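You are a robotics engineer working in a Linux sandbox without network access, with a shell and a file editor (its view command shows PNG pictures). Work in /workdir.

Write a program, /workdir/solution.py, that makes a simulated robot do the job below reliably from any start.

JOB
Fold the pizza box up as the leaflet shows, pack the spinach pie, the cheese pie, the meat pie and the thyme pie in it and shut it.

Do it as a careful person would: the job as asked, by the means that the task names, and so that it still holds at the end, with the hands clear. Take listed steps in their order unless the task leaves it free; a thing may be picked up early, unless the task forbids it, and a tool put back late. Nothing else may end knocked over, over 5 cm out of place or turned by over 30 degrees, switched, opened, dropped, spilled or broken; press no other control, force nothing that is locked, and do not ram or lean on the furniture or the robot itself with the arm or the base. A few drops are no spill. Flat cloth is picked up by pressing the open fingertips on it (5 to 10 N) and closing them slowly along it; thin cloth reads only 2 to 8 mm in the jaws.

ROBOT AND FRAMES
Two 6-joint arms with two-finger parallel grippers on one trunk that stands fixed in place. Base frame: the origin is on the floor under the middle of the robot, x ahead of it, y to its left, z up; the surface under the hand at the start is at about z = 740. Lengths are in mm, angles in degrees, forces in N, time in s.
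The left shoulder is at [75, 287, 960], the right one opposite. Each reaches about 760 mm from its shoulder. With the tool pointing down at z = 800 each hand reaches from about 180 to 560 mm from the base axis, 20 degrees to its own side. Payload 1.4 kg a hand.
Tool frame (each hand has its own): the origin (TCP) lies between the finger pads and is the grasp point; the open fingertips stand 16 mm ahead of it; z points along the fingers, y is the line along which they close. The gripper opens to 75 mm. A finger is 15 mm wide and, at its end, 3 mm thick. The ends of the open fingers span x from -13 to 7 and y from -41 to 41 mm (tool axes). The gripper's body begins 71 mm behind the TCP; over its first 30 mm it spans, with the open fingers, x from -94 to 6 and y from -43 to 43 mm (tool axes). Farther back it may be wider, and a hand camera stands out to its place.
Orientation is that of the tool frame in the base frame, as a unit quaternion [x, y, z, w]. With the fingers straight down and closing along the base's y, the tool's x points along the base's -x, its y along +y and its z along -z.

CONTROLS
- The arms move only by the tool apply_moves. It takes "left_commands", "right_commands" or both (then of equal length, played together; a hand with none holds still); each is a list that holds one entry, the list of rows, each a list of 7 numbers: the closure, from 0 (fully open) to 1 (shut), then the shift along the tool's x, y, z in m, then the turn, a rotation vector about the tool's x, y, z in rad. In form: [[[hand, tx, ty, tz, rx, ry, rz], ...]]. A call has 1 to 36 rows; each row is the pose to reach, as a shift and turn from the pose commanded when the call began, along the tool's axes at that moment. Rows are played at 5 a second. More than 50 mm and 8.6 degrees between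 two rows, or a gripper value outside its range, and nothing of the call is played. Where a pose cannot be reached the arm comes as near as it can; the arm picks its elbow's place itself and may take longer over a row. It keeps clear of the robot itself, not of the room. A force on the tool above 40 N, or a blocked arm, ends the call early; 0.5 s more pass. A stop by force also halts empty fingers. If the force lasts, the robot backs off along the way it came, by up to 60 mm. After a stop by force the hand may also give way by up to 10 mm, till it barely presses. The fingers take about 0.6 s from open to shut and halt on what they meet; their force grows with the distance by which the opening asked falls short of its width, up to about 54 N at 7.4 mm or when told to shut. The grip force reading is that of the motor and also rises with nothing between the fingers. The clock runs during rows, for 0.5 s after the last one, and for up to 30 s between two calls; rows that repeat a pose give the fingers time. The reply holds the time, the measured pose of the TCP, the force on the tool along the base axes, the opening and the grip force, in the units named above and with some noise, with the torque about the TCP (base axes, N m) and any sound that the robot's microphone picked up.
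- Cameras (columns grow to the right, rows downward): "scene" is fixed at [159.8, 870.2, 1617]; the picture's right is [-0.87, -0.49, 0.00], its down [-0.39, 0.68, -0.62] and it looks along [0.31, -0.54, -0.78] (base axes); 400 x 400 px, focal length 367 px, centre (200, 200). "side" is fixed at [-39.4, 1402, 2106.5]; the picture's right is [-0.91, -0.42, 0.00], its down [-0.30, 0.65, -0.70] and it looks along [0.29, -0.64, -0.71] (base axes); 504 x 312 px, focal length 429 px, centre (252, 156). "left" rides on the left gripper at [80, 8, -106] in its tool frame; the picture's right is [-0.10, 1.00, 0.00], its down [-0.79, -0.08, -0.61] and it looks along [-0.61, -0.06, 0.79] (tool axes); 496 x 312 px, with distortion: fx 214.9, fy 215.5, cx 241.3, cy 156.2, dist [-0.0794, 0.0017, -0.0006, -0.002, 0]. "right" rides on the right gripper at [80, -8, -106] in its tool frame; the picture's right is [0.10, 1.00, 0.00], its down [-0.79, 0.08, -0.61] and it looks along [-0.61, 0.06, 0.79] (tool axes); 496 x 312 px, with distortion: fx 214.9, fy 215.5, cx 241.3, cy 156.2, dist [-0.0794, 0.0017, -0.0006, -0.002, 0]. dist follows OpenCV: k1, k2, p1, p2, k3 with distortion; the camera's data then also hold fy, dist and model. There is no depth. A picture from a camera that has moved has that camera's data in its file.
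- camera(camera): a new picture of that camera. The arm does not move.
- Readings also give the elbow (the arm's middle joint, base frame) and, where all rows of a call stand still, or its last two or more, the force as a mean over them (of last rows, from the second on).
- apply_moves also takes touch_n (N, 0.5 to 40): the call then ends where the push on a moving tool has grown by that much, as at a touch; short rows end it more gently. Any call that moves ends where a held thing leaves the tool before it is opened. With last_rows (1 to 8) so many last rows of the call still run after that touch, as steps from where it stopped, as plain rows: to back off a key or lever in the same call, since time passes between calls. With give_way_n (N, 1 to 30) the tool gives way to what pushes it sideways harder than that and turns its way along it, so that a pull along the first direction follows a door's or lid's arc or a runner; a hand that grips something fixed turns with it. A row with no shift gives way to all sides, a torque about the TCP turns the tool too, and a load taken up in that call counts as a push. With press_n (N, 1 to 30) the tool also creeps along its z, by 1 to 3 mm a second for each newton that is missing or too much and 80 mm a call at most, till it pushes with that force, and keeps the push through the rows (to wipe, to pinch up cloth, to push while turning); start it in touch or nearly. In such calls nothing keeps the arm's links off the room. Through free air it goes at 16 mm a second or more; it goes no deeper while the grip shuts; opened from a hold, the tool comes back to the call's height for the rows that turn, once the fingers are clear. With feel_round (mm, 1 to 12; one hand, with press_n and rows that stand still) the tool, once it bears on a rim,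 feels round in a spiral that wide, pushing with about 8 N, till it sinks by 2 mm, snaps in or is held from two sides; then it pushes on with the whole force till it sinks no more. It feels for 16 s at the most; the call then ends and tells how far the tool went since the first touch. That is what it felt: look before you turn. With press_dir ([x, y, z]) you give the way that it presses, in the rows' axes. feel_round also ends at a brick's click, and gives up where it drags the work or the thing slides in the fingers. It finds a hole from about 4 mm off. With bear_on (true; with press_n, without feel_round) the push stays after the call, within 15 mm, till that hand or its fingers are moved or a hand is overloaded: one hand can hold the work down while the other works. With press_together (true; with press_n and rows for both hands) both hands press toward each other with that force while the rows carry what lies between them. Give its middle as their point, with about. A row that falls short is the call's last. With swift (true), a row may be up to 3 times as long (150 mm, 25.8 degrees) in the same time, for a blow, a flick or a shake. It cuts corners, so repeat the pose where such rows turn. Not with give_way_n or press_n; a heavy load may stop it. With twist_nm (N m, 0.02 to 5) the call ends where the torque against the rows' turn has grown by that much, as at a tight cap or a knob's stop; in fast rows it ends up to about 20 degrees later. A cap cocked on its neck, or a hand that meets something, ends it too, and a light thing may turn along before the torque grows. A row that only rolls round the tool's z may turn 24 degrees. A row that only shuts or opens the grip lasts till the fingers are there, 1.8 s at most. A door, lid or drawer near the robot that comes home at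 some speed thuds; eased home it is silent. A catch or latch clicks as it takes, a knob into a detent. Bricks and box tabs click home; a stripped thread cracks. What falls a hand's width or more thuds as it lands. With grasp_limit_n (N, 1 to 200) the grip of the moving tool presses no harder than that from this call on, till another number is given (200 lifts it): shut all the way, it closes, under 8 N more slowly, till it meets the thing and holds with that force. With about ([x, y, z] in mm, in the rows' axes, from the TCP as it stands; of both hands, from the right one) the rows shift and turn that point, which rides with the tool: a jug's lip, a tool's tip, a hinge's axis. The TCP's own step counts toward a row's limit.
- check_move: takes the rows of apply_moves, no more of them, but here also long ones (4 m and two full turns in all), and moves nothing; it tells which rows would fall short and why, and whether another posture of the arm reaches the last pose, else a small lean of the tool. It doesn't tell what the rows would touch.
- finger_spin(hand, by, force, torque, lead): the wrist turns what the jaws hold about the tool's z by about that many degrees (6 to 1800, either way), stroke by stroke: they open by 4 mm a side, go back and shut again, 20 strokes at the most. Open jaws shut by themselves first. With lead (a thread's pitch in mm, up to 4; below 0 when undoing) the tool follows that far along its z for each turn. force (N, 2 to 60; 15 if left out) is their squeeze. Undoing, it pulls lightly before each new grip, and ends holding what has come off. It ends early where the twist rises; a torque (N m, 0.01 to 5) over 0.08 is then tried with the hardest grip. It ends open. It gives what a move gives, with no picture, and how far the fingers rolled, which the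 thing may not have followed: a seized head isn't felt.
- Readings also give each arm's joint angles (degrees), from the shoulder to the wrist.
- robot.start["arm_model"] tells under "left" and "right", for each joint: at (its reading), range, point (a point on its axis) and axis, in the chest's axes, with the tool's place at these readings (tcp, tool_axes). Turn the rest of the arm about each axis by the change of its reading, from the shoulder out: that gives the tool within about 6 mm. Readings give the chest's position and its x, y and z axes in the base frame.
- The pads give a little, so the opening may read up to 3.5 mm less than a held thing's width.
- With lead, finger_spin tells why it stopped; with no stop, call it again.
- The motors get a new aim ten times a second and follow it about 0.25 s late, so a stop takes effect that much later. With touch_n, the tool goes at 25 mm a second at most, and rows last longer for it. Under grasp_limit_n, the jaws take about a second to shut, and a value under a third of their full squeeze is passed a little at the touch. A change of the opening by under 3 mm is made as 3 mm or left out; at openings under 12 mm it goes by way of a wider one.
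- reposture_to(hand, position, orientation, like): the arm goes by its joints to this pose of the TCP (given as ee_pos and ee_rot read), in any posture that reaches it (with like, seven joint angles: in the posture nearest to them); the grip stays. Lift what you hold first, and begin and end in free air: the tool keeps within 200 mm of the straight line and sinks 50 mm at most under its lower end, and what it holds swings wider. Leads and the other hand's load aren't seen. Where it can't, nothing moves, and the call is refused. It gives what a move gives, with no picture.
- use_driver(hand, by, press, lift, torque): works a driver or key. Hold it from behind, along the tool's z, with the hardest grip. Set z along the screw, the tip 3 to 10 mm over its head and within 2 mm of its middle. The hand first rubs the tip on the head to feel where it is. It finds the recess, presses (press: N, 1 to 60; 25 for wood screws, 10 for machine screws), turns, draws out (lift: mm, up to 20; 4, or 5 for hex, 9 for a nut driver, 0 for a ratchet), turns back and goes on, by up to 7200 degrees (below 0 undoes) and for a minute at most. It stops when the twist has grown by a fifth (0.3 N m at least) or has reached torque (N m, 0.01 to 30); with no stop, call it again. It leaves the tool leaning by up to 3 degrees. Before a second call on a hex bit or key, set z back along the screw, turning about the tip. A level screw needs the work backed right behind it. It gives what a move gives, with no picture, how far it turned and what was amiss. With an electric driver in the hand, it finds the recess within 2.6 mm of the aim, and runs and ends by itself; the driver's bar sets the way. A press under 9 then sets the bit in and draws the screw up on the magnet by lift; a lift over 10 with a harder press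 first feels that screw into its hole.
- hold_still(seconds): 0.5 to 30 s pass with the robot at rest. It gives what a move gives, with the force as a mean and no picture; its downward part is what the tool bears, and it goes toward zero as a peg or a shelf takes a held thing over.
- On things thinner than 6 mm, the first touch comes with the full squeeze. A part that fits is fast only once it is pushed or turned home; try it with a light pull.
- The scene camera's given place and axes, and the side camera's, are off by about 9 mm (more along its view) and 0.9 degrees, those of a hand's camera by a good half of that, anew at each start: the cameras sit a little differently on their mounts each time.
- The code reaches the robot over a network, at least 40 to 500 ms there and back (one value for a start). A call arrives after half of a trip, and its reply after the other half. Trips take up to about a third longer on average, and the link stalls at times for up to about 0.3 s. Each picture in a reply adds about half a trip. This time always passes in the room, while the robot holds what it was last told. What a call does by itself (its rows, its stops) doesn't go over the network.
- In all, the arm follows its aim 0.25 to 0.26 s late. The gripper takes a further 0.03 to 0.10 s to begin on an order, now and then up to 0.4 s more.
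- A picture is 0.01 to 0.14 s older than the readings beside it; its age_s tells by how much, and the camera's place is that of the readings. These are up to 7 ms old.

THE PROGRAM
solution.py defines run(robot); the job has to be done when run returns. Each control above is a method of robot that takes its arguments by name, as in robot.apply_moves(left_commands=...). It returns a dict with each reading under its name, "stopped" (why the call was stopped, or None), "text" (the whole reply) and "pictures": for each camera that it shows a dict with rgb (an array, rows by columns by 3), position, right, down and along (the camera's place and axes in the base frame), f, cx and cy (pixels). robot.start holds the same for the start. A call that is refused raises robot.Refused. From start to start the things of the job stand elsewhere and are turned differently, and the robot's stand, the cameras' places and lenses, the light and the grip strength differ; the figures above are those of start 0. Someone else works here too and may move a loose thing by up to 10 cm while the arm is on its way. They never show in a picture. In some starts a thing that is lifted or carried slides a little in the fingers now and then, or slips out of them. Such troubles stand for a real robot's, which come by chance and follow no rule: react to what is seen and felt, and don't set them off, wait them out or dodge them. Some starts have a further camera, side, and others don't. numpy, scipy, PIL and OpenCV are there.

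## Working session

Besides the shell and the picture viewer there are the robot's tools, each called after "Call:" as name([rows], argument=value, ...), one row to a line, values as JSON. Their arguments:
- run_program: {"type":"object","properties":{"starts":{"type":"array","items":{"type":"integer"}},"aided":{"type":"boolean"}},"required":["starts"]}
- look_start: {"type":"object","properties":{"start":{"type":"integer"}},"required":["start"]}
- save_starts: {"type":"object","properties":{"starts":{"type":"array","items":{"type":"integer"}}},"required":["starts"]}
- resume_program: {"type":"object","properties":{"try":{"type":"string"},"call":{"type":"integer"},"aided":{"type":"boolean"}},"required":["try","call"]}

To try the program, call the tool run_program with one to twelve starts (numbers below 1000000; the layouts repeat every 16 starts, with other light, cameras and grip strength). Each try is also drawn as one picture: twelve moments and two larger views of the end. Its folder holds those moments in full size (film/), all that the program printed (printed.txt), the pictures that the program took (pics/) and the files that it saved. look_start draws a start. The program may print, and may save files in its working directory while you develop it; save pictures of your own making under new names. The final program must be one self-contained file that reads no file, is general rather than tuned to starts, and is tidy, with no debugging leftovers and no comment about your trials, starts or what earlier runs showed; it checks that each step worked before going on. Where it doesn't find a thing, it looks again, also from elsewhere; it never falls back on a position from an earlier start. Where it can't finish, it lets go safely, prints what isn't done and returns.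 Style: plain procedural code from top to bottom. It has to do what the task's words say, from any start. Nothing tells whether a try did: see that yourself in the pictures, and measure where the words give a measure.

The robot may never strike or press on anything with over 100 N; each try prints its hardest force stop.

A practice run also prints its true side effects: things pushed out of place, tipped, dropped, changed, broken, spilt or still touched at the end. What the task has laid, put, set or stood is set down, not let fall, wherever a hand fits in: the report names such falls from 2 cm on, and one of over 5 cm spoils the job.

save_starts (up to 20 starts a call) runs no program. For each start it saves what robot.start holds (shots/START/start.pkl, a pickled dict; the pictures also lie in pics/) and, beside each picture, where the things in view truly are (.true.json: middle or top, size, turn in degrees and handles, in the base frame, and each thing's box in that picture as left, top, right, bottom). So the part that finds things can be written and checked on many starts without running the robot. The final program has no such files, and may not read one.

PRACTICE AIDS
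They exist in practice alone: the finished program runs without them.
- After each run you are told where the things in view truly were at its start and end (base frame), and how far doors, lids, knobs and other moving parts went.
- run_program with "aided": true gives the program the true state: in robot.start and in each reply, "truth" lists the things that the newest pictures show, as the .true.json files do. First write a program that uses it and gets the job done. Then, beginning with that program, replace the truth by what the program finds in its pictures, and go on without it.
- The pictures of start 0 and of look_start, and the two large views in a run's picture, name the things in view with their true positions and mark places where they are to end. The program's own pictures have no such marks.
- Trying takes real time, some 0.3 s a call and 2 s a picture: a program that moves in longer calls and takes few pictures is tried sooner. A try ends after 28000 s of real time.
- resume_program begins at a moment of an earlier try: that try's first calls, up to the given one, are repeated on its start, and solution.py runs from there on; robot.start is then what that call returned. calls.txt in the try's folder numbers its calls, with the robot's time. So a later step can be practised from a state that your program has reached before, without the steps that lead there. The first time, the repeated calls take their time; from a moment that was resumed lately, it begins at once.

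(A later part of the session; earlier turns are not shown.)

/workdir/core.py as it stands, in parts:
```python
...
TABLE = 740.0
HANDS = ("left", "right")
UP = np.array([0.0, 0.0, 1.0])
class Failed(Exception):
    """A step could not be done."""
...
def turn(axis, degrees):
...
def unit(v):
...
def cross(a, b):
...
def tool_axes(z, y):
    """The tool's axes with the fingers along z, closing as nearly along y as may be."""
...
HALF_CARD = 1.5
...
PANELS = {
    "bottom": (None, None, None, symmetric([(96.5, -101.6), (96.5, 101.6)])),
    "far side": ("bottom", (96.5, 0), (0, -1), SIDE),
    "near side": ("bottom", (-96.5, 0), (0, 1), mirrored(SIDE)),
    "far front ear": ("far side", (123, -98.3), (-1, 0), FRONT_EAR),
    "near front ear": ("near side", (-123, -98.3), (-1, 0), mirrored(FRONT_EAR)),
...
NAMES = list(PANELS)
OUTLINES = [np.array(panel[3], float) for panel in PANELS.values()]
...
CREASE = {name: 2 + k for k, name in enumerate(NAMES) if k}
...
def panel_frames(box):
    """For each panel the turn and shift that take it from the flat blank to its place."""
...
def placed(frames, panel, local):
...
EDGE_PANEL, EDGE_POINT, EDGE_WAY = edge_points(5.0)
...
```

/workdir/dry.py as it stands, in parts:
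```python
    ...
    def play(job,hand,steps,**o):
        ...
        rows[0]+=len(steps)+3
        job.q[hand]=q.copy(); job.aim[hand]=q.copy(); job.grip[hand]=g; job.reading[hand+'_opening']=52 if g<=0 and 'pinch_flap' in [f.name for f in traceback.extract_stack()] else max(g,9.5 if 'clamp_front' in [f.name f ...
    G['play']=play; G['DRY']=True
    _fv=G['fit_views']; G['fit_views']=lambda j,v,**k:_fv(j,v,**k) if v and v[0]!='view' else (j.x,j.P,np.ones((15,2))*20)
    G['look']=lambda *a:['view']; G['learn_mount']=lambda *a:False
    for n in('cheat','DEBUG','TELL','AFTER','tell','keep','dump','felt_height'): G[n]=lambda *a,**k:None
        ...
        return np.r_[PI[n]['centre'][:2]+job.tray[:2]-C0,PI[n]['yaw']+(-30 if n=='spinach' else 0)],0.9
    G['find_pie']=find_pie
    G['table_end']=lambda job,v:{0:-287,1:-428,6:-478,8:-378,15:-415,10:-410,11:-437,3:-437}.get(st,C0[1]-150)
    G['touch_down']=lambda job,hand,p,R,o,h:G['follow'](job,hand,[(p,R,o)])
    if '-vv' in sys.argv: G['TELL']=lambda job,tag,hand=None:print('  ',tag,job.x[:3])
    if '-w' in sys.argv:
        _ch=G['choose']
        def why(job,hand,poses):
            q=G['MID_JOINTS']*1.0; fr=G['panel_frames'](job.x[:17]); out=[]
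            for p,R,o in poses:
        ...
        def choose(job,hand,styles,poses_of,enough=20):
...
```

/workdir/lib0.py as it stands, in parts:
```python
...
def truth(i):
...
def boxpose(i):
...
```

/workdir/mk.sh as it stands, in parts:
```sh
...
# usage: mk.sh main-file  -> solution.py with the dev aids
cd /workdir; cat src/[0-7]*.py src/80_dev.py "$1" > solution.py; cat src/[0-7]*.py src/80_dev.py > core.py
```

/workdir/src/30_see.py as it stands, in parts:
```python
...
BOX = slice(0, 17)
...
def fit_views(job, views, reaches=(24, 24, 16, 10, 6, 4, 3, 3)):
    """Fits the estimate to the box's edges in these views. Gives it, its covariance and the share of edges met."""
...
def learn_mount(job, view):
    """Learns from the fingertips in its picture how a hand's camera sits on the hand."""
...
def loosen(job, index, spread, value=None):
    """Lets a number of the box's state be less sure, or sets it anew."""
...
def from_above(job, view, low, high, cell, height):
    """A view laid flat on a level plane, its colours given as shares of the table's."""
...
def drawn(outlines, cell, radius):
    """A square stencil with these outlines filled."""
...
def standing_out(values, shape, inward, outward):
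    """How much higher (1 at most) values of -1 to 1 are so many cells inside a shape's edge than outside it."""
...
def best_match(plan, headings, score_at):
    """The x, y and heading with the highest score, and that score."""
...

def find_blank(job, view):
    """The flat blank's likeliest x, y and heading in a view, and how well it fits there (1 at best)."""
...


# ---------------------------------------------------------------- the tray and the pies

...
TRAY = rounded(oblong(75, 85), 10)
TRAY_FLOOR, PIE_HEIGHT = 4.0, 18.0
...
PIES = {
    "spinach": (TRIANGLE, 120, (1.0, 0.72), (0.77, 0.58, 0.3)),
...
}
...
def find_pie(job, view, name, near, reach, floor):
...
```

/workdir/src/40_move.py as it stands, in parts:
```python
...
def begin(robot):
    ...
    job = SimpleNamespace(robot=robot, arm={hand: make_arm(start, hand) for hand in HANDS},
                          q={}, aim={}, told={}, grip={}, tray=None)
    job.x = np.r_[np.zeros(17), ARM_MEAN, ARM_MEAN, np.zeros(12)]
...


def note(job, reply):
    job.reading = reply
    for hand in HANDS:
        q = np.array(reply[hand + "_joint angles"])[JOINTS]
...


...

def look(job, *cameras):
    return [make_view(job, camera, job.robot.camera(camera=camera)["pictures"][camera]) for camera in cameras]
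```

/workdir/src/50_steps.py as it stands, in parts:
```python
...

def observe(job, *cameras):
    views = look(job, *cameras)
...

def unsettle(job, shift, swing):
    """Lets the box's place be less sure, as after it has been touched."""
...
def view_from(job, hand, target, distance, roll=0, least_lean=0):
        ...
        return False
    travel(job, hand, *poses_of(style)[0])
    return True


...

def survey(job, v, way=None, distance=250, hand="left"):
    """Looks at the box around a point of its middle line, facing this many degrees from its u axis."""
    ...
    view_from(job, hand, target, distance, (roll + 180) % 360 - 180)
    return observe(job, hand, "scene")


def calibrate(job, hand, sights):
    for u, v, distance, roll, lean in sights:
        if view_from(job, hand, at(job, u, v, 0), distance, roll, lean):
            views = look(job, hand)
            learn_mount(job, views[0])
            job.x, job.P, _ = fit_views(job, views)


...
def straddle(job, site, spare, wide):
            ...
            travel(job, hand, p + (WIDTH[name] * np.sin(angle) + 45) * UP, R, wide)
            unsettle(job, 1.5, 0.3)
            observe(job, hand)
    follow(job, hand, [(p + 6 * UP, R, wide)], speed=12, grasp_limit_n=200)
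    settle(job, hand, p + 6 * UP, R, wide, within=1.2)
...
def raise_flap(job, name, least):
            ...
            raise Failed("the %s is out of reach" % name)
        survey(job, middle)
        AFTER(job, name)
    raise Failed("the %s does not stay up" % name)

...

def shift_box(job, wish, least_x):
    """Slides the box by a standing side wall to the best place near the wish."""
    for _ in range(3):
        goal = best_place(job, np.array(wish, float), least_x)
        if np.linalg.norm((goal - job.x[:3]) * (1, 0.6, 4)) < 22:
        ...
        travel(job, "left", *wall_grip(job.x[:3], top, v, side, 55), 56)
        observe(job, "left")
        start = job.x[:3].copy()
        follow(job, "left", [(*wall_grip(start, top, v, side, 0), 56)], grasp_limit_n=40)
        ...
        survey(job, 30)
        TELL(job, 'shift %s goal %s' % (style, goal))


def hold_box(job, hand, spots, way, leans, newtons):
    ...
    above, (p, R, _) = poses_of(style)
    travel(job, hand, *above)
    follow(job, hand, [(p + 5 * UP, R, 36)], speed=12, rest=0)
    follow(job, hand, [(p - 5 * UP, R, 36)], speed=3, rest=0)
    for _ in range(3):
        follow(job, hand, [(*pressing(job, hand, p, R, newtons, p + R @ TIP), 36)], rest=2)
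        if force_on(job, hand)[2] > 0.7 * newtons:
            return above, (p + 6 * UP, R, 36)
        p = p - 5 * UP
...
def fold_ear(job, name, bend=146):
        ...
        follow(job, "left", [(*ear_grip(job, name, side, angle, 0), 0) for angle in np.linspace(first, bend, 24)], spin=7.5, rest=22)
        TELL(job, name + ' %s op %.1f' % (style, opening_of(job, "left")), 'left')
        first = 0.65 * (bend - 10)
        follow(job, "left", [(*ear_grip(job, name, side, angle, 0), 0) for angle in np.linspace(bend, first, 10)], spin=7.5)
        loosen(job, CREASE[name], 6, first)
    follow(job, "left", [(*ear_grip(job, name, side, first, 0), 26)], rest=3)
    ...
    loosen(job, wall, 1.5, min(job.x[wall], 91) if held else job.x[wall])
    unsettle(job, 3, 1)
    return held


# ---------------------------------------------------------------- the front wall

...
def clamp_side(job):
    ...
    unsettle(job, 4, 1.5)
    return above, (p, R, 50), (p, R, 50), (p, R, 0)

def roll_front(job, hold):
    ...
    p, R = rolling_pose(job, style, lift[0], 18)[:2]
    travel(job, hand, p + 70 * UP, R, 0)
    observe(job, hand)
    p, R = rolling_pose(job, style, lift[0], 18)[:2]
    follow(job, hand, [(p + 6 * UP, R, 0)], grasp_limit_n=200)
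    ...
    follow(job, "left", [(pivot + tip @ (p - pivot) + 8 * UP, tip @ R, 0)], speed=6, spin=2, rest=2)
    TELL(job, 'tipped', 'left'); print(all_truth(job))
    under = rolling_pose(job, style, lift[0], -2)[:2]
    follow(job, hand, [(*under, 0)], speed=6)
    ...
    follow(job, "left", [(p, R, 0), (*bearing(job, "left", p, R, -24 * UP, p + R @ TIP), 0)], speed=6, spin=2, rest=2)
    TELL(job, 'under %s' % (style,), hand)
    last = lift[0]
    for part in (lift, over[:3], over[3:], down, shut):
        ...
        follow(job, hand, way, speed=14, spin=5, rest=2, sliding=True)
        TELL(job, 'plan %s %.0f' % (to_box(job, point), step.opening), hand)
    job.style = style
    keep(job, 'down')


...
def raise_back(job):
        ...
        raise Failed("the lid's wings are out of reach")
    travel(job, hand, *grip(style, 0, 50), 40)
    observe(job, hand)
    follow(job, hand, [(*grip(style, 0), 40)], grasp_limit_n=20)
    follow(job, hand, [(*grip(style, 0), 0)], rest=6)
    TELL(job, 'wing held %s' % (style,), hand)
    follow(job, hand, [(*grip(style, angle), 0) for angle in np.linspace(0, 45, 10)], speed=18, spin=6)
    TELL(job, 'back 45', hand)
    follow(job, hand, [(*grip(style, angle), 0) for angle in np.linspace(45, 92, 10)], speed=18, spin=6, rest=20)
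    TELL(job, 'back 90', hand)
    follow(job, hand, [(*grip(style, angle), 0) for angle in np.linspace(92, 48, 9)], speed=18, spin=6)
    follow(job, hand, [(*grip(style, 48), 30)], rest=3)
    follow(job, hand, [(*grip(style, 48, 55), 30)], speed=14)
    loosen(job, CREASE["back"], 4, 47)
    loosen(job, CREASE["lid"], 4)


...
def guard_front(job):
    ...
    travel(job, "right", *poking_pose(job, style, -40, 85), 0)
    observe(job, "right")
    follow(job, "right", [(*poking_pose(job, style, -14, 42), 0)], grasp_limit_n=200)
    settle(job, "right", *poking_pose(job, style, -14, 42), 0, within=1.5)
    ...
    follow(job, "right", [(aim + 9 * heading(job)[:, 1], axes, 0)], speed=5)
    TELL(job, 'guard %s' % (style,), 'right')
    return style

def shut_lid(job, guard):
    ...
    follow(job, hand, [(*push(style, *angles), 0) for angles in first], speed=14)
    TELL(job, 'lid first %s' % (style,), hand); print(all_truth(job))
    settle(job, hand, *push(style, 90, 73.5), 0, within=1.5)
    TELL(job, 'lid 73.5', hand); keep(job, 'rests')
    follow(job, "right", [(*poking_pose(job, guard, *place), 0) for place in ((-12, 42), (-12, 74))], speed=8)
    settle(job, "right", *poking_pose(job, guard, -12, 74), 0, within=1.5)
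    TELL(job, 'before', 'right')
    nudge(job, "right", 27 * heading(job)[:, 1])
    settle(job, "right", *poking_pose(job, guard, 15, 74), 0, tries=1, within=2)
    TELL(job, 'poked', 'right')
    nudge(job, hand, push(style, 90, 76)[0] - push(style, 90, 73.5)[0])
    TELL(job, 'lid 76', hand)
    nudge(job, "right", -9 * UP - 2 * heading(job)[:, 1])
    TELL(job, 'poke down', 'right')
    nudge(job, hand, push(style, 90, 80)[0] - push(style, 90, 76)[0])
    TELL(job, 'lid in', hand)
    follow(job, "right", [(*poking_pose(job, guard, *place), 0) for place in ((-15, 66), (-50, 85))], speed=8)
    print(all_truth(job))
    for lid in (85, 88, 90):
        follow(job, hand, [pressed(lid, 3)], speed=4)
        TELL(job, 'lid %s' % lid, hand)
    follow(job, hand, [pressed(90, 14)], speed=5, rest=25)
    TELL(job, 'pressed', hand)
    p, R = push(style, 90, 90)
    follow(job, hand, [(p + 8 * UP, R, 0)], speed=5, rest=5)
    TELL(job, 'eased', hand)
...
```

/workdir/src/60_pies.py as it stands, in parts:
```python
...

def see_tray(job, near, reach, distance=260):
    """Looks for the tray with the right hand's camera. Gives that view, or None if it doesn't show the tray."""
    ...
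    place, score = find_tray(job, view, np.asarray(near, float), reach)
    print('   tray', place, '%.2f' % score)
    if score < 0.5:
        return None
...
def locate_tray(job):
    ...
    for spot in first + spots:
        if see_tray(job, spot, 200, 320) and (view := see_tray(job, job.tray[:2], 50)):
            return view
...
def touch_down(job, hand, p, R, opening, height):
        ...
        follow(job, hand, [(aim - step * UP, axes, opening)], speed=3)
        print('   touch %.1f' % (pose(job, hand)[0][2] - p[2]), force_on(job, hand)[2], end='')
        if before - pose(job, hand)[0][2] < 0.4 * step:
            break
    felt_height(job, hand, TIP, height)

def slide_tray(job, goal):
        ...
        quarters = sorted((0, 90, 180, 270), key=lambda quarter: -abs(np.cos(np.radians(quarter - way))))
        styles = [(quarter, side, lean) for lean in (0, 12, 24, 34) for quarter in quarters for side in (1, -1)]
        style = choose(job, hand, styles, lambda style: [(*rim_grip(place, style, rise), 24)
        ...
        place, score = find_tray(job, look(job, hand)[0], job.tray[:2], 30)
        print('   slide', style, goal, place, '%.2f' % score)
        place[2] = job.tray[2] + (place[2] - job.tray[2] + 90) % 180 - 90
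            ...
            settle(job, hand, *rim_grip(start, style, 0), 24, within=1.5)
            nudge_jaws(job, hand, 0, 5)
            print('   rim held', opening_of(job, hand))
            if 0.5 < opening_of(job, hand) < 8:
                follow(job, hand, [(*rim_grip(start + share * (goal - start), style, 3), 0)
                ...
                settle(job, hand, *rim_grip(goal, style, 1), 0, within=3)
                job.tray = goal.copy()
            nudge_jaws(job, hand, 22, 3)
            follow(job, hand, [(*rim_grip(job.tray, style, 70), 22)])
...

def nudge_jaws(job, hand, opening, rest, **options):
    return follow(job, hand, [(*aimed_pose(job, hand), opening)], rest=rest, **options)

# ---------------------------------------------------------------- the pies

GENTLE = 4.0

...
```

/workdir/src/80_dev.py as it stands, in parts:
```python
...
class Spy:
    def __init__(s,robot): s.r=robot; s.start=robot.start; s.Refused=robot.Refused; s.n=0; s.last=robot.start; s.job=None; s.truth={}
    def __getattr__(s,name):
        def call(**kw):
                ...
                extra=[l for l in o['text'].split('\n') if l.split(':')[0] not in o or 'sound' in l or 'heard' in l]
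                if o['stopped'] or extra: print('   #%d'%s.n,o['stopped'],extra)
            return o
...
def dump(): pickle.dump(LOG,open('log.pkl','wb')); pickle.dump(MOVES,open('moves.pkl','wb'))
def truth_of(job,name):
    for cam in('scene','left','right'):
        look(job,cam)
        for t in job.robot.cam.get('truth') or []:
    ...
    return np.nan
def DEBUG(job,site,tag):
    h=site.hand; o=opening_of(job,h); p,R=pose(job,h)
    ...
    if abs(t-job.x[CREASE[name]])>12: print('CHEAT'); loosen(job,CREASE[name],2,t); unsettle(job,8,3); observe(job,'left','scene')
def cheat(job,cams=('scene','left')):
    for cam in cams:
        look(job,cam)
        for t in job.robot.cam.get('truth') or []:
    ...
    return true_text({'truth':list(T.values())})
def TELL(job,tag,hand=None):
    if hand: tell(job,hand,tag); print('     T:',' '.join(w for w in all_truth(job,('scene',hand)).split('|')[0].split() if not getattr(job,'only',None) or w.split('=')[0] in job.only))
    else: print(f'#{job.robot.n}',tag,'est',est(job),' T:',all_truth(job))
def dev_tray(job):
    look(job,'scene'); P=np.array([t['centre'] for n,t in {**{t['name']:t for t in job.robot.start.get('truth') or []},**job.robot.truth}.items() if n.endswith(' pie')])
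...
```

```bash
cd /workdir && python3 - <<'E'
import re
# ---- seeing: general box search
s=open('src/30_see.py').read()
a=s.index('def find_blank'); b=s.index('# ---------------------------------------------------------------- the tray and the pies')
s=s[:a]+'''def find_box(job, view):
    """The box's likeliest x, y and heading in a view, folded as it is, and how well it fits there (1 at best)."""
    plan = from_above(job, view, (-100, -600), (1000, 1100), 5.0, 0)
    card = np.where(plan.known & (plan.light > 0.3), np.clip((plan.warmth - 0.24) / 0.1, -1, 1), 0)
    frames = panel_frames(np.r_[0, 0, 0, job.x[3:17]])
    corners = [outline @ R[:, :2].T + t - TABLE * UP for R, t, outline in zip(*frames, OUTLINES)]
    slant = (job.x[:2] - view.eye[:2]) / (view.eye[2] - TABLE)

    def score_at(R):
        shape = drawn([part[:, :2] @ R + part[:, 2:] * slant for part in corners], plan.cell, 450)
        return standing_out(card, shape, 12, 6)

    return best_match(plan, job.x[2] + np.arange(-60, 61, 2.0), score_at)


'''+s[b:]
open('src/30_see.py','w').write(s)

# ---- moving
s=open('src/40_move.py').read()
s=s.replace("q={}, aim={}, told={}, grip={}, tray=None)","q={}, aim={}, told={}, grip={}, clicks=0, tray=None, tray_home=None, packed={})")
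s=s.replace("        note(job, reply)\n        job.told","        note(job, reply)\n        job.clicks += sum(line.count(\"click\") for line in reply[\"text\"].splitlines() if line.startswith(\"heard\"))\n        job.told")
s=s.replace('''def look(job''','''def move_jaws(job, hand, opening, rest, **options):
    return follow(job, hand, [(*aimed_pose(job, hand), opening)], rest=rest, **options)


def look(job''')
open('src/40_move.py','w').write(s)

# ---- steps
s=open('src/50_steps.py').read()
a=s.index('def observe'); b=s.index('def unsettle')
s=s[:a]+'''def supposing(job, views, changes):
    """A fit of the views with some numbers of the box's state set anew, each given as (index, spread, value)."""
    trial = SimpleNamespace(**{**vars(job), "x": job.x.copy(), "P": job.P.copy()})
    for change in changes:
        loosen(trial, *change)
    x, P, counts = fit_views(trial, views)
    met, shown = counts.sum(0)
    return SimpleNamespace(x=x, P=P, share=met / max(shown, 1), merit=2 * met - shown - 5 * bool(changes))


def observe(job, *cameras, guesses=()):
    """Updates the estimate from new pictures, trying guesses at creases too. Tells if the box lay elsewhere."""
    views, before = look(job, *cameras), job.x[:3].copy()
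    fits = [supposing(job, views, changes) for changes in [[], *guesses]]
    if max(fit.share for fit in fits) < 0.7:
        views += look(job, *(camera for camera in ("scene", "side") if camera in job.robot.start["pictures"] and camera not in cameras))
        fits = [supposing(job, views, changes) for changes in [[], *guesses]]
        for place, score in [find_box(job, view) for view in views]:
            if score > 0.3:
                fits += [supposing(job, views, [*zip(range(3), (15, 15, 3), place), *changes]) for changes in [[], *guesses]]
    best = max(fits, key=lambda fit: fit.merit)
    LOGP('   fit', cameras, ' '.join('%.2f/%d' % (fit.share, fit.merit) for fit in fits), when=len(fits) > 1 + len(guesses) or best is not fits[0])
    job.x, job.P, job.share = best.x, best.P, best.share
    return np.linalg.norm((job.x[:3] - before) * (1, 1, 3)) > 30


def recheck(job, hand):
    """Looks once more from where a hand is about to start its work."""
    unsettle(job, 1.5, 0.3)
    if observe(job, hand):
        raise Failed("the box has moved")


'''+s[b:]
s=s.replace('''def survey(job, v, way=None, distance=250, hand="left"):''','''def survey(job, v, way=None, distance=250, hand="left", guesses=()):''')
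s=s.replace('''    return observe(job, hand, "scene")
''','''    observe(job, hand, "scene", guesses=guesses)


def park(job, hand):
    view_from(job, hand, np.array([400.0, 430.0 if hand == "left" else -400.0, TABLE]), 350)
''')
s=s.replace('''            unsettle(job, 1.5, 0.3)
            observe(job, hand)
''','''            recheck(job, hand)
''')
s=s.replace('''        survey(job, middle)
        AFTER(job, name)
''','''        angles = np.clip(job.x[CREASE[name]] + (-30, 30), 3, 85)
        survey(job, middle, guesses=[[(CREASE[name], 8, angle)] for angle in angles])
        AFTER(job, name)
''').replace("job.x[CREASE[name]] + (-30, 30)","job.x[CREASE[name]] + np.array([-30, 30])")
s=s.replace('''        observe(job, "left")
        start = job.x[:3].copy()''','''        recheck(job, "left")
        start = job.x[:3].copy()''')
s=s.replace("        TELL(job, 'shift %s goal %s' % (style, goal))\n","        LOGP('shift', style, goal, job.x[:3])\n")
s=s.replace("def shift_box(job, wish, least_x):\n    \"\"\"Slides the box by a standing side wall to the best place near the wish.\"\"\"","def shift_box(job, wish, overhang=85):\n    \"\"\"Slides the box by a standing side wall to the best place near the wish, at most so much nearer than it lay.\"\"\"")
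s=s.replace("goal = best_place(job, np.array(wish, float), least_x)","goal = best_place(job, np.array(wish, float), job.first_x - overhang)")
# hold_box
s=s.replace('''        follow(job, hand, [(*pressing(job, hand, p, R, newtons, p + R @ TIP), 36)], rest=2)
        if force_on(job, hand)[2] > 0.7 * newtons:
            return above, (p + 6 * UP, R, 36)''','''        follow(job, hand, [(*pressing(job, hand, p, R, newtons, p + R @ TIP), 36)], rest=2)
        if force_on(job, hand)[2] > 0.7 * newtons:
            return [above, (p + 6 * UP, R, 36)]''')
s=s.replace('''    travel(job, hand, *above)
    follow(job, hand, [(p + 5 * UP, R, 36)]''','''    travel(job, hand, *above)
    recheck(job, hand)
    follow(job, hand, [(p + 5 * UP, R, 36)]''')
# ears
s=s.replace('''    unsettle(job, 1.5, 0.3)
    observe(job, "left")
''','''    recheck(job, "left")
''')
s=s.replace('''        TELL(job, name + ' %s op %.1f' % (style, opening_of(job, "left")), 'left')
        first = 0.65 * (bend - 10)
''','''        LOGP(name, style, opening_of(job, "left"), TRUE(job, name, PANELS[name][0]))
        first = rest_angle(bend)
''').replace("loosen(job, CREASE[name], 6, first)","loosen(job, CREASE[name], 3, first)")
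s=s.replace('''    unsettle(job, 3, 1)
    return held
''','''    unsettle(job, 3, 1)
    observe(job, "left", "scene", guesses=[[(CREASE[name], 8, angle)] for angle in (start, 40)])
    if job.x[CREASE[name]] < 70:
        raise Failed("the %s does not stay in" % name)
''')
s=s.replace('''    travel(job, hand, *poses_of(style)[0])
    observe(job, hand)
''','''    travel(job, hand, *poses_of(style)[0])
    recheck(job, hand)
''')
s=s.replace("    return above, (p, R, 50), (p, R, 50), (p, R, 0)","    return [above, (p, R, 50), (p, R, 50), (p, R, 0)]")
s=s.replace('''    travel(job, hand, p + 70 * UP, R, 0)
    observe(job, hand)
''','''    travel(job, hand, p + 70 * UP, R, 0)
    recheck(job, hand)
''')
s=s.replace("    TELL(job, 'tipped', 'left'); print(all_truth(job))\n","")
s=s.replace("    TELL(job, 'under %s' % (style,), hand)\n","    TELL(job, 'under %s' % (style,), hand, 'front top inner ns fs ffe nfe')\n")
s=s.replace('''        TELL(job, 'plan %s %.0f' % (to_box(job, point), step.opening), hand)
    job.style = style
    keep(job, 'down')
''','''        TELL(job, 'plan %s %.0f' % (to_box(job, point)[1:], step.opening), hand, 'front top inner ns fs ffe nfe')
    keep(job, 'down')


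def latch_front(job):
    """Squeezes the rolled front wall and pushes it down between the pads till both its tabs click home."""
    hand = "right"
    for _ in range(3):
        move_jaws(job, hand, 0, 5, grasp_limit_n=200, sliding=True)
        TELL(job, 'squeezed', hand, 'front top inner ns fs ffe nfe')
        if not 6 < opening_of(job, hand) < 16:
            break
        move_jaws(job, hand, 0, 7, grasp_limit_n=22, sliding=True)
        resume(job, hand)
        p, R = aimed_pose(job, hand)
        follow(job, hand, [(*pressing(job, hand, p, R, 28, p + R @ TIP), 0)], rest=5, speed=4, sliding=True)
        TELL(job, 'pushed', hand, 'front top inner ns fs ffe nfe')
        follow(job, hand, [(*pose(job, hand), 0)], speed=14, sliding=True)
        resume(job, hand)
        if job.clicks >= 2:
            break
        move_jaws(job, hand, 16, 3, sliding=True)
        follow(job, hand, [(p, R, 16)], speed=6, sliding=True)
    move_jaws(job, hand, 34, 3)
    p, R = aimed_pose(job, hand)
    follow(job, hand, [(p + 30 * UP, R, 34), (p + 68 * UP - 4 * heading(job)[:, 1], lean_back(job, hand, p, 10) @ R, 34)])
''')
s=s.replace('''def latch_front''','''def lean_back(job, hand, point, degrees):
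    """The turn that leans a hand at this point back toward its arm's foot, which lengthens its reach."""
    return turn(unit(cross(point - job.arm[hand].points[0], UP)), degrees)


def latch_front''')
# lid
s=s.replace('''    travel(job, hand, *grip(style, 0, 50), 40)
    observe(job, hand)
''','''    travel(job, hand, *grip(style, 0, 50), 40)
    recheck(job, hand)
''')
s=s.replace("    TELL(job, 'wing held %s' % (style,), hand)\n","    if not 0.8 < opening_of(job, hand) < 6:\n        raise Failed(\"the left hand does not find the lid's wing\")\n")
s=s.replace('''    follow(job, hand, [(*grip(style, angle), 0) for angle in np.linspace(0, 45, 10)], speed=18, spin=6)
    TELL(job, 'back 45', hand)
    follow(job, hand, [(*grip(style, angle), 0) for angle in np.linspace(45, 92, 10)], speed=18, spin=6, rest=20)
    TELL(job, 'back 90', hand)
''','''    follow(job, hand, [(*grip(style, angle), 0) for angle in np.linspace(0, 92, 19)], speed=18, spin=6, rest=20)
    TELL(job, 'back 90 %s' % (style,), hand, 'back lid fw nw flap')
''')
s=s.replace('''    loosen(job, CREASE["back"], 4, 47)
    loosen(job, CREASE["lid"], 4)
''','''    loosen(job, CREASE["back"], 6, 30)
    loosen(job, CREASE["lid"], 1.5, -1)
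''')
s=s.replace('''    observe(job, "right")
    follow(job, "right", [(*poking_pose(job, style, -14, 42), 0)]''','''    recheck(job, "right")
    follow(job, "right", [(*poking_pose(job, style, -14, 42), 0)]''')
s=s.replace("    TELL(job, 'guard %s' % (style,), 'right')\n","    LOGP('guard', style)\n")
a=s.index("    TELL(job, 'lid first")
s=s[:a]+'''    settle(job, hand, *push(style, 90, 73.5), 0, within=1.5)
    TELL(job, 'lid 73.5 %s' % (style,), hand, 'back lid fw nw flap ns fs')
    keep(job, 'rests')
    follow(job, "right", [(*poking_pose(job, guard, *place), 0) for place in ((-12, 42), (-12, 74))], speed=8)
    settle(job, "right", *poking_pose(job, guard, -12, 74), 0, within=1.5)
    nudge(job, "right", 27 * heading(job)[:, 1])
    settle(job, "right", *poking_pose(job, guard, 15, 74), 0, tries=1, within=2)
    TELL(job, 'poked', 'right', 'back lid flap')
    nudge(job, hand, push(style, 90, 76)[0] - push(style, 90, 73.5)[0])
    nudge(job, "right", -9 * UP - 2 * heading(job)[:, 1])
    nudge(job, hand, push(style, 90, 80)[0] - push(style, 90, 76)[0])
    TELL(job, 'lid in', hand, 'back lid flap')
    follow(job, "right", [(*poking_pose(job, guard, *place), 0) for place in ((-15, 66), (-50, 85))], speed=8)
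    follow(job, hand, [pressed(lid, 3) for lid in (85, 88, 90)], speed=4)
    TELL(job, 'lid 90', hand, 'back lid fw nw flap')
    follow(job, hand, [pressed(90, 9)], speed=5, rest=25)
    p, R = push(style, 90, 90)
    follow(job, hand, [(p + 8 * UP, R, 0)], speed=5)
    follow(job, hand, [(p + 80 * UP, R, 0)])
    loosen(job, CREASE["back"], 2, 88)
    loosen(job, CREASE["lid"], 3, 91)
    unsettle(job, 4, 1)
'''
open('src/50_steps.py','w').write(s)

s=open('src/80_dev.py').read()
a=s.index('def DEBUG'); b=s.index('def cheat')
s=s[:a]+'''def LOGP(*a,when=True):
    if when: print(*a)
def DEBUG(job,site,tag):
    h=site.hand; o=opening_of(job,h); p,R=pose(job,h)
    print(f"  #{job.robot.n} {SHORT[site.name]} {tag} {site.along},{site.side} tilt {np.degrees(np.arcsin(R[2,1]*site.side)):.0f}/{site.tilt} op {o:.1f} true {truth_of(job,site.name):.0f}",end='')
def AFTER(job,name):
    t=truth_of(job,name); print(f' -> est {job.x[CREASE[name]]:.0f} true {t:.0f} at {job.x[:3]} sh {job.share:.2f}'+(' BAD' if abs(t-job.x[CREASE[name]])>8 else ''))
def TRUE(job,*names):
    return ' '.join(w for w in all_truth(job).split('|')[0].split() if w.split('=')[0] in [SHORT[n] for n in names])
'''+s[b:]
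a=s.index('def TELL'); b=s.index('def dev_tray')
s=s[:a]+'''def TELL(job,tag,hand=None,only=None):
    if hand:
        p,R=pose(job,hand); a,Ra=aimed_pose(job,hand); B=heading(job); T=dict(w.split('=') for w in all_truth(job,('scene',hand)).split('|')[0].split())
        print(f"#{job.robot.n} {tag} tip {to_box(job,p+R@(TIP+(0,np.sign(R[:,1]@B[:,1])*opening_of(job,hand)/2,0)))} lag {np.round((p-a)@B).astype(int)} F {np.round(force_on(job,hand)@B).astype(int)} op {opening_of(job,hand)} T:",' '.join(f'{k}={float(T[k]):.0f}' for k in only.split() if k in T))
    else: print(f'#{job.robot.n}',tag,'est',est(job),'sh %.2f\\n      T:'%job.share,re.sub(r'\\.\\d','',all_truth(job)))
'''+s[b:]
s=s.replace("def truth_of(job,name):\n","def truth_of(job,name):\n    if not job.robot.aided: return np.nan\n").replace("    T={}\n    for cam in cams:","    T={}\n    for cam in cams if job.robot.aided else ():")
s=s.replace("s.truth={}","s.truth={}; s.aided='truth' in robot.start")
s=s.replace("if o['stopped'] or extra: print('   #%d'%s.n,o['stopped'],extra)","if o['stopped'] or extra: print('   #%d'%s.n,(o['stopped'] or '').split(';')[0][11:],*extra)")
open('src/80_dev.py','w').write(s)

# ---- pies
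s=open('src/60_pies.py').read()
a=s.index('def nudge_jaws'); b=s.index('# ---------------------------------------------------------------- the pies')
s=s[:a]+'''def clear_tray(job):
    """Slides the tray, if need be, out of the way of the box's front and well within reach."""
    locate_tray(job)
    if job.tray_home is None:
        job.tray_home = job.tray.copy()
    view_from(job, "right", level(job.tray[:2] - (0, 190), 0), 330)
    end = table_end(job, look(job, "right", "scene"))
    x = max(FRONT_PLACE[0], job.first_x - 85)
    front = placed(panel_frames(np.r_[x, FRONT_PLACE[1:], np.zeros(14)]), EDGE_PANEL, EDGE_POINT)[EDGE_PANEL >= NAMES.index("front")]
    half_width = (TRAY @ turn(UP, job.tray[2])[:2, :2].T)[:, 1].max()

    def trouble(place):
        reach = np.linalg.norm(place[:2] - job.arm["right"].points[0][:2])
        crowding = max(0, 35 - from_tray(place, front)) + max(0, 20 - from_tray(place, np.array([level((x, FRONT_PLACE[1] - 160), 0)])))
        return np.linalg.norm(place - job.tray) + 6 * crowding + 6 * max(0, reach - 550)

    places = [job.tray + (dx, dy, 0) for dx in range(-150, 41, 10) for dy in range(-240, 41, 10)]
    places = [place for place in places if place[0] >= min(job.tray[0], job.first_x - 10) and
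              place[1] >= min(job.tray[1], end + half_width - 15) and (place[0] <= job.tray[0] or place[0] < job.far_limit - 130)]
    goal = min(places, key=trouble)
    LOGP('tray', job.tray, 'end', end, 'goal', goal)
    if np.linalg.norm(goal - job.tray) > 28:
        slide_tray(job, goal)


def push_box(job, length):
    """Pushes the box back by its front wall."""
    def pose_at(style, v, height):
        R = heading(job) @ turn(UP, -style[1]) @ tool_axes(rising(np.array([0, 1, 0]), style[0] - 90), (-1, 0, 0))
        return at(job, 0, v, height) - R @ TIP, R, 0

    path = [(-125, 85), (-125, 25), (length - 106, 25), (length - 125, 25), (length - 135, 85)]
    style = choose(job, "right", [(lean, swing) for lean in (30, 40) for swing in (0, 20, 35)],
                   lambda style: [pose_at(style, *place) for place in path[:2]] + [pose_at(style, path[2][0], 110)], 12)
    if style is None:
        raise Failed("the front wall is out of reach")
    travel(job, "right", *pose_at(style, *path[0]))
    recheck(job, "right")
    follow(job, "right", [pose_at(style, *place) for place in path[1:]], speed=7)
    for index, value in enumerate(at(job, 0, length, 0)[:2]):
        loosen(job, index, 10, value)
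    unsettle(job, 0, 6)
    survey(job, 0)


def return_tray(job):
    """Puts the tray back where it stood."""
    locate_tray(job)
    if job.tray_home is None or not job.tray_slid:
        return
    box = placed(panel_frames(job.x[BOX]), EDGE_PANEL, EDGE_POINT)
    length = next(length for length in range(0, 400, 5) if from_tray(job.tray_home, box + length * heading(job)[:, 1]) > 22)
    if length:
        push_box(job, length + 8)
    slide_tray(job, job.tray_home.copy())


'''+s[b:]
s=s.replace("nudge_jaws","move_jaws").replace("                job.tray = goal.copy()\n","                job.tray, job.tray_slid = goal.copy(), True\n")
s=s.replace("    print('   tray', place, '%.2f' % score)\n    if score < 0.5:","    if score < 0.42:").replace("reach, distance=260)","reach, distance=290)").replace("see_tray(job, spot, 200, 320)","see_tray(job, spot, 200, 350)")
s=s.replace("        print('   touch %.1f' % (pose(job, hand)[0][2] - p[2]), force_on(job, hand)[2], end='')\n","").replace("    felt_height(job, hand, TIP, height)","    LOGP('   touch %.1f' % (pose(job, hand)[0][2] - p[2]))\n    felt_height(job, hand, TIP, height)")
s=s.replace("        print('   slide'","        LOGP('   slide'").replace("            print('   rim held', opening_of(job, hand))\n","")
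s=s.replace("for lean in (0, 12, 24, 34) for quarter","for lean in (0, 12, 24, 34, 42) for quarter")
s=s.replace("GENTLE = 4.0","GENTLE = 3.2\nSLOTS = [(30, 34), (-42, 34), (30, -38), (-42, -38)]\nSLOTS += [(u, v) for u in (-55, -25, 10, 50) for v in (-52, -10, 25, 58)]")
s+='''

def see_pie(job, name, first):
    """Finds a pie, looking first round one point, then all round the tray and the box. Gives it and the others seen."""
    tray, box = job.tray[:2], job.x[:2]
    for spot in [first, tray, box, (tray + box) / 2] + [tray + step for step in ((0, -120), (-120, 0), (120, 0), (0, 120))]:
        if not view_from(job, "right", level(spot, 0), 270):
            continue
        view = look(job, "right")[0]
        found = {each: find_pie(job, view, each, spot, 130, floor_at(job, spot)) for each in PIES}
        LOGP('   see', name, spot, ' '.join('%.2f' % score for _, score in found.values()), found[name][0])
        if found[name][1] > 0.42:
            return found.pop(name)[0], [place[:2] for place, score in found.values() if score > 0.42]
    raise Failed("the %s pie is not to be found" % name)


def finger_room(point, way, opening, others, walls):
    """The room that the open fingertips have round a point, to other pies and to the walls round them."""
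    tips = np.array([turn(UP, way)[:2, :2] @ (x, side * (opening / 2 + 4)) for x in (-14, 0, 10) for side in (1, -1)]) + point
    place, half = walls
    to_walls = np.abs(half - np.abs((tips - place[:2]) @ turn(UP, place[2])[:2, :2])).min()
    return min([to_walls] + [np.linalg.norm(tips - other, axis=1).min() - 29 for other in others])


def grip_style(job, ways, floor, opening, others, walls, leans):
    """The handiest of the directions (with their points) and leans for the right hand to stand astride a pie."""
    def awkwardness(style):
        way, point, lean = style
        away = point - job.arm["right"].points[0][:2]
        askew = abs((way - np.degrees(np.arctan2(away[1], away[0])) + 180) % 360 - 180)
        return 0.4 * askew + abs(lean - leans[0]) + 12 * max(0, 7 - finger_room(point, way, opening, others, walls))

    styles = sorted([(way, point, lean) for way, point in ways for lean in leans], key=awkwardness)
    return choose(job, "right", styles[:60], lambda style: [(*pie_grip(style[1], floor, style[0], style[2], rise), opening)
                                                            for rise in (70, 0)], 6)


def slot_style(job, opening, lean):
    """A free place in the box, and how the hand stands there, leaning as nearly by so much as may be."""
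    others = list(job.packed.values())
    leans = [lean] + [each for each in (0, 8, 16, 22, 28, 34) if each != lean]
    for slot in SLOTS:
        point = at(job, *slot, 0)[:2]
        if all(np.linalg.norm(point - other) > 63 for other in others):
            ways = [(job.x[2] + way, point) for way in range(-30, 121, 15)]
            if style := grip_style(job, ways, 2 * HALF_CARD, opening, others, (job.x[:3], (88, 90)), leans):
                return style
    raise Failed("no free place in the box is in reach")


def carry_pie(job, name, place, others):
    """Takes a pie gently, carries it low and sets it down in the box. Gives where it should now be."""
    hand, floor, wide = "right", floor_at(job, place), 74 if name == "spinach" else 68
    lean = slot_style(job, wide - 5, 10)[2]
    walls = (job.tray, (82, 92)) if floor == TRAY_FLOOR else (job.x[:3], (95, 95))
    style = grip_style(job, pie_ways(name, place), floor, wide, others, walls, [lean, 0, 8, 16, 22, 28, 34, 40])
    if style is None:
        raise Failed("the %s pie is out of reach" % name)
    way, point, lean = style
    slot_way, slot, slot_lean = slot_style(job, wide - 5, lean)
    travel(job, hand, *pie_grip(point, floor, way, lean, 70), 75)
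    seen, score = find_pie(job, look(job, hand)[0], name, place[:2], 25, floor)
    LOGP(name, 'take %.0f %d' % (way, lean), seen - place, '%.2f' % score, 'put %.0f %d' % (slot_way, slot_lean), to_box(job, level(slot, 0))[:2])
    if score < 0.38:
        return place[:2]
    way, point = min(pie_ways(name, seen if PIES[name][1] else np.r_[seen[:2], way]), key=lambda option: abs((option[0] - way + 180) % 360 - 180))
    follow(job, hand, [(*pie_grip(point, floor, way, lean, 26), wide)], speed=12, grasp_limit_n=GENTLE)
    settle(job, hand, *pie_grip(point, floor, way, lean, 26), wide, within=1.5)
    grip = pie_grip(point, floor, way, lean, 0)
    touch_down(job, hand, *grip, wide, floor + 0.5 + 4 * np.sin(np.radians(lean)))
    follow(job, hand, [(grip[0] + UP, grip[1], wide)], rest=0)
    settle(job, hand, *grip, wide, within=1.5)
    move_jaws(job, hand, 0, 10)
    width = opening_of(job, hand)
    if not 34 < width < 64:
        move_jaws(job, hand, wide, 5)
        follow(job, hand, [(*pie_grip(point, floor, way, lean, 70), wide)])
        return point
    slot_way, low = way + (slot_way - way + 180) % 360 - 180, 1.5 + 26 * abs(np.sin(np.radians(slot_lean - lean)))
    path = [pie_grip(point, floor, way, lean, rise) for rise in (5, 30)]
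    for share in np.linspace(0, 1, 13):
        spot = point + share * (slot - point)
        from_box = np.linalg.norm(np.maximum(np.abs((spot - job.x[:2]) @ heading(job)[:2, :2]) - 104, 0))
        path.append(pie_grip(spot, floor, way + share * (slot_way - way), lean + share * (slot_lean - lean), np.interp(from_box, (55, 110), (66, 30))))
    down = pie_grip(slot, 2 * HALF_CARD, slot_way, slot_lean, low)
    stopped = follow(job, hand, [(*step, 0) for step in path], speed=11)
    LOGP('   held %.1f %.1f -> %.1f' % (width, job.reading['right_grip_force'], opening_of(job, hand)))
    if opening_of(job, hand) < 25:
        nudge(job, hand, 15 * UP)
        return pose(job, hand)[0][:2]
    if stopped:
        follow(job, hand, [(*path[-1], 0)])
    settle(job, hand, *path[-1], 0, tries=1, within=2)
    nudge(job, hand, down[0] + 6 * UP - path[-1][0])
    settle(job, hand, *down, 0, within=1.5)
    move_jaws(job, hand, wide - 5, 5)
    nudge(job, hand, 66 * UP)
    return slot


def pack_pie(job, name):
    """Carries a pie over till it is seen to lie well inside the box."""
    if name in job.packed:
        return
    locate_tray(job)
    spot = job.tray[:2]
    for _ in range(6):
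        place, others = see_pie(job, name, spot)
        if np.abs((place[:2] - job.x[:2]) @ heading(job)[:2, :2]).max() < 61:
            job.packed[name] = place[:2]
            LOGP('   packed', to_box(job, level(place, 0))[:2], [(t['centre'], t['tilt']) for t in [job.robot.truth.get(name + ' pie')] if t])
            return
        spot = carry_pie(job, name, place, others)
    raise Failed("the %s pie does not get into the box" % name)
'''
open('src/60_pies.py','w').write(s)
s=open('src/40_move.py').read()
s=s.replace("tray_home=None, packed={})","tray_home=None, tray_slid=False, packed={})")
open('src/40_move.py','w').write(s)
E
cat > src/70_job.py <<'E'
# ---------------------------------------------------------------- the job

WALL_PLACE, FRONT_PLACE = (398, 230, 2), (385, 120, 6)
EARS = ("near back ear", "far back ear", "far front ear", "near front ear")


def find_blank(job):
    """Finds the flat blank, and learns from looking at it how the left arm truly stands."""
    job.x[:3] = 430, 200, 0
    for spot in (None, (430, 250), (400, 450), (480, 50)):
        if spot:
            park(job, "right")
            view_from(job, "left", level(spot, 0), 420)
        views = look(job, "scene", "left") if spot else look(job, "scene")
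        place, score = max((find_box(job, view) for view in views), key=lambda found: found[1])
        fit = supposing(job, views, list(zip(range(3), (30, 30, 4), place)))
        if score > 0.4 and fit.share > 0.5:
            break
    else:
        raise Failed("the blank is not to be found")
    job.x, job.P = fit.x, fit.P
    calibrate(job, "left", [(0, 60, 330, 0, 0), (0, 200, 300, 50, 0), (0, -60, 300, -60, 0),
                            (-40, 30, 260, -90, 10), (-40, 30, 260, 90, 10)])
    job.first_x = job.x[0]
    job.far_limit = placed(panel_frames(job.x[BOX]), EDGE_PANEL, EDGE_POINT)[:, 0].max() + 55


def make_room(job):
    park(job, "left")
    calibrate(job, "right", [(0, -150, 330, 0, 0), (0, -170, 280, 40, 10)])
    clear_tray(job)
    park(job, "right")


def raise_sides(job):
    first, second = ("near side", "far side") if job.first_x >= 400 else ("far side", "near side")
    raise_flap(job, first, 50)
    for name in (second, first):
        shift_box(job, WALL_PLACE)
        raise_flap(job, name, 84 if name == "far side" else 64)


def fold_ears(job):
    shift_box(job, WALL_PLACE)
    survey(job, 200, 90)
    calibrate(job, "right", [(0, -120, 330, 0, 0), (0, -150, 280, -60, 0), (0, -120, 280, 50, 10), (0, -60, 260, -50, 20)])
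    for u, names in ((-62, EARS[:3]), (62, EARS[3:])):
        names = [name for name in names if job.x[CREASE[name]] < 70]
        if names:
            hold = hold_box(job, "right", [(u, -195)], facing_from(job, "right", u, -195), (34, 25), 16)
            for name in names:
                fold_ear(job, name)
            survey(job, 100, 0)
            let_go(job, "right", hold)
    park(job, "right")


def fold_front(job):
    shift_box(job, FRONT_PLACE)
    hold = clamp_side(job)
    job.clicks = 0
    roll_front(job, hold)
    latch_front(job)
    park(job, "right")
    let_go(job, "left", hold)
    for name, angle in (("front", 89.5), ("top", 81), ("inner", 98), ("near side", 89), ("far side", 89)):
        loosen(job, CREASE[name], 1, angle)
    survey(job, -60, 0, guesses=[[(CREASE[name], 10, angle) for name in ("front", "top", "inner")] for angle in (10, 50)])
    if job.x[CREASE["front"]] < 80 or job.clicks < 2:
        raise Failed("the front wall's tabs are not home")


def raise_lid_flaps(job):
    for name, overhang in (("near wing", 20), ("far wing", 85), ("flap", 85)):
        if job.x[CREASE[name]] < 83:
            shift_box(job, FRONT_PLACE, overhang)
            survey(job, 250)
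            raise_flap(job, name, 83)


def raise_back_wall(job):
    shift_box(job, FRONT_PLACE)
    hold = hold_box(job, "right", [(35, 20), (35, 0), (10, 0), (0, -20)], 80, (35, 28), 13)
    raise_back(job)
    let_go(job, "right", hold)
    park(job, "right")
    survey(job, 200, 0, 330, guesses=[[(CREASE["back"], 6, angle)] for angle in (5, 48)])
    if job.x[CREASE["back"]] < 12:
        raise Failed("the back wall does not stay up")


def pack_pies(job):
    park(job, "left")
    for name in PIES:
        pack_pie(job, name)
    park(job, "right")


def shut_box(job):
    survey(job, 200, 0, 330)
    shut_lid(job, guard_front(job))
    park(job, "right")
    survey(job, 0, 0, 300, guesses=[[(CREASE["back"], 6, back), (CREASE["lid"], 8, lid)] for back, lid in ((85, 72), (70, 45))])
    if job.x[CREASE["back"]] + job.x[CREASE["lid"]] < 174:
        raise Failed("the lid is not shut")


def tidy_up(job):
    park(job, "left")
    return_tray(job)
    park(job, "right")


def back_off(job):
    """Lets go of whatever the hands hold, lifts them clear and looks again."""
    for hand in HANDS[::-1]:
        try:
            resume(job, hand)
            p, R = aimed_pose(job, hand)
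            if p[2] < TABLE + 130:
                move_jaws(job, hand, min(opening_of(job, hand) + 20, 75), 4)
                follow(job, hand, [(p + 30 * UP, R, job.grip[hand]), (p + 80 * UP, lean_back(job, hand, p, 12) @ R, job.grip[hand])])
            park(job, hand)
        except (Failed, job.robot.Refused) as trouble:
            print("The %s hand could not draw back: %s." % (hand, trouble))
    unsettle(job, 8, 3)
    observe(job, "scene", "left")


STEPS = [("find the blank", find_blank), ("make room", make_room), ("raise the side walls", raise_sides),
         ("fold the ears in", fold_ears), ("roll the front wall over", fold_front),
         ("raise the lid's wings and flap", raise_lid_flaps), ("raise the back wall", raise_back_wall),
         ("pack the pies", pack_pies), ("shut the lid", shut_box), ("put the tray back", tidy_up)]
E
cat > m1.py <<'E'
import traceback,time
FIRST,LAST,TRIES=0,99,2
def run(robot):
    job=spy_begin(robot) if FIRST==0 or 'DRY' in globals() else resumed(robot)
    try:
        for k,(words,step) in enumerate(STEPS):
            if (k<FIRST and 'DRY' not in globals()) or k>LAST: continue
            for attempt in range(TRIES):
                try: step(job); break
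                except (Failed,robot.Refused) as e:
                    print("FAILED",words,str(e)[:150],[(f.name) for f in traceback.extract_tb(e.__traceback__)][1:])
                    if 'DRY' in globals(): return
                    keep(job,'failed'); back_off(job); TELL(job,'backed off')
            else: return
            if k>1: TELL(job,words)
            keep(job,'%d t=%.0f'%(k,job.reading['time']))
    finally: dump()
E
sed -i "s/^def calibrate(job, hand, sights):/def calibrate(job, hand, sights):/" src/50_steps.py
python3 - <<'E'
s=open('/workdir/src/50_steps.py').read()
s=s.replace('''            views = look(job, hand)
            learn_mount(job, views[0])
            job.x, job.P, _ = fit_views(job, views)
''','''            learn_mount(job, look(job, hand)[0])
            observe(job, hand)
''')
open('/workdir/src/50_steps.py','w').write(s)
s=open('/workdir/dry.py').read()
s=s.replace("    G['find_pie']=find_pie\n","""    G['find_pie']=find_pie
    bp=lib0.boxpose(st); G['find_box']=lambda job,v:(np.array([bp['x'],bp['y'],bp['yaw']]),0.9)
    _cp=G['carry_pie']
    def carry(job,n,*a): r=_cp(job,n,*a); job.dry_in={**getattr(job,'dry_in',{}),n:r}; return r
    G['carry_pie']=carry
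    G['TRUE']=lambda *a:''
    if '-vv' not in sys.argv: G['LOGP']=lambda *a,**k:None
""")
s=s.replace("job.reading[hand+'_opening']=52 if g<=0 and 'pinch_flap' in [f.name for f in traceback.extract_stack()] else max(g,9.5 if 'clamp_front' in [f.name for f in traceback.extract_stack()] else 2.5);","S=[f.name for f in traceback.extract_stack()]; job.clicks+='latch_front' in S; job.reading[hand+'_opening']=max(g,48 if 'pinch_flap' in S or 'carry_pie' in S else 9 if 'latch_front' in S else 2.5);")
s=s.replace("G['look']=lambda *a:['view']","G['look']=lambda job,*a:['view']*len(a)")
s=s.replace("G['TELL']=lambda job,tag,hand=None:print('  ',tag,job.x[:3])","G['TELL']=lambda job,tag,hand=None,only=None:hand or print('  ',tag,G['est'](job))")
open('/workdir/dry.py','w').write(s)
E
./mk.sh m1.py; ./d.sh
```

```text
0 ok 841s/7c; 1 FAILED raise the lid's wings and flap the near wing does not stay up ['raise_lid_flaps', 'raise_flap']
2 FAILED raise the lid's wings and flap the near wing does not stay up ['raise_lid_flaps', 'raise_flap']
3 ok 926s/9c; 4 ok 826s/6c; 5 FAILED fold the ears in the near front ear is out of reach ['fold_ears', 'fold_ear']
6 ok 891s/6c; 7 ok 874s/6c; 8 ok 892s/6c; 9 ok 833s/6c; 10 FAILED make room the tray's rim is out of reach ['make_room', 'clear_tray', 'slide_tray']
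11 FAILED raise the lid's wings and flap the near wing does not stay up ['raise_lid_flaps', 'raise_flap']
12 ok 854s/6c; 13 FAILED raise the lid's wings and flap the near wing does not stay up ['raise_lid_flaps', 'raise_flap']
14 FAILED raise the lid's wings and flap the near wing does not stay up ['raise_lid_flaps', 'raise_flap']
15 ok 908s/7c; 
```

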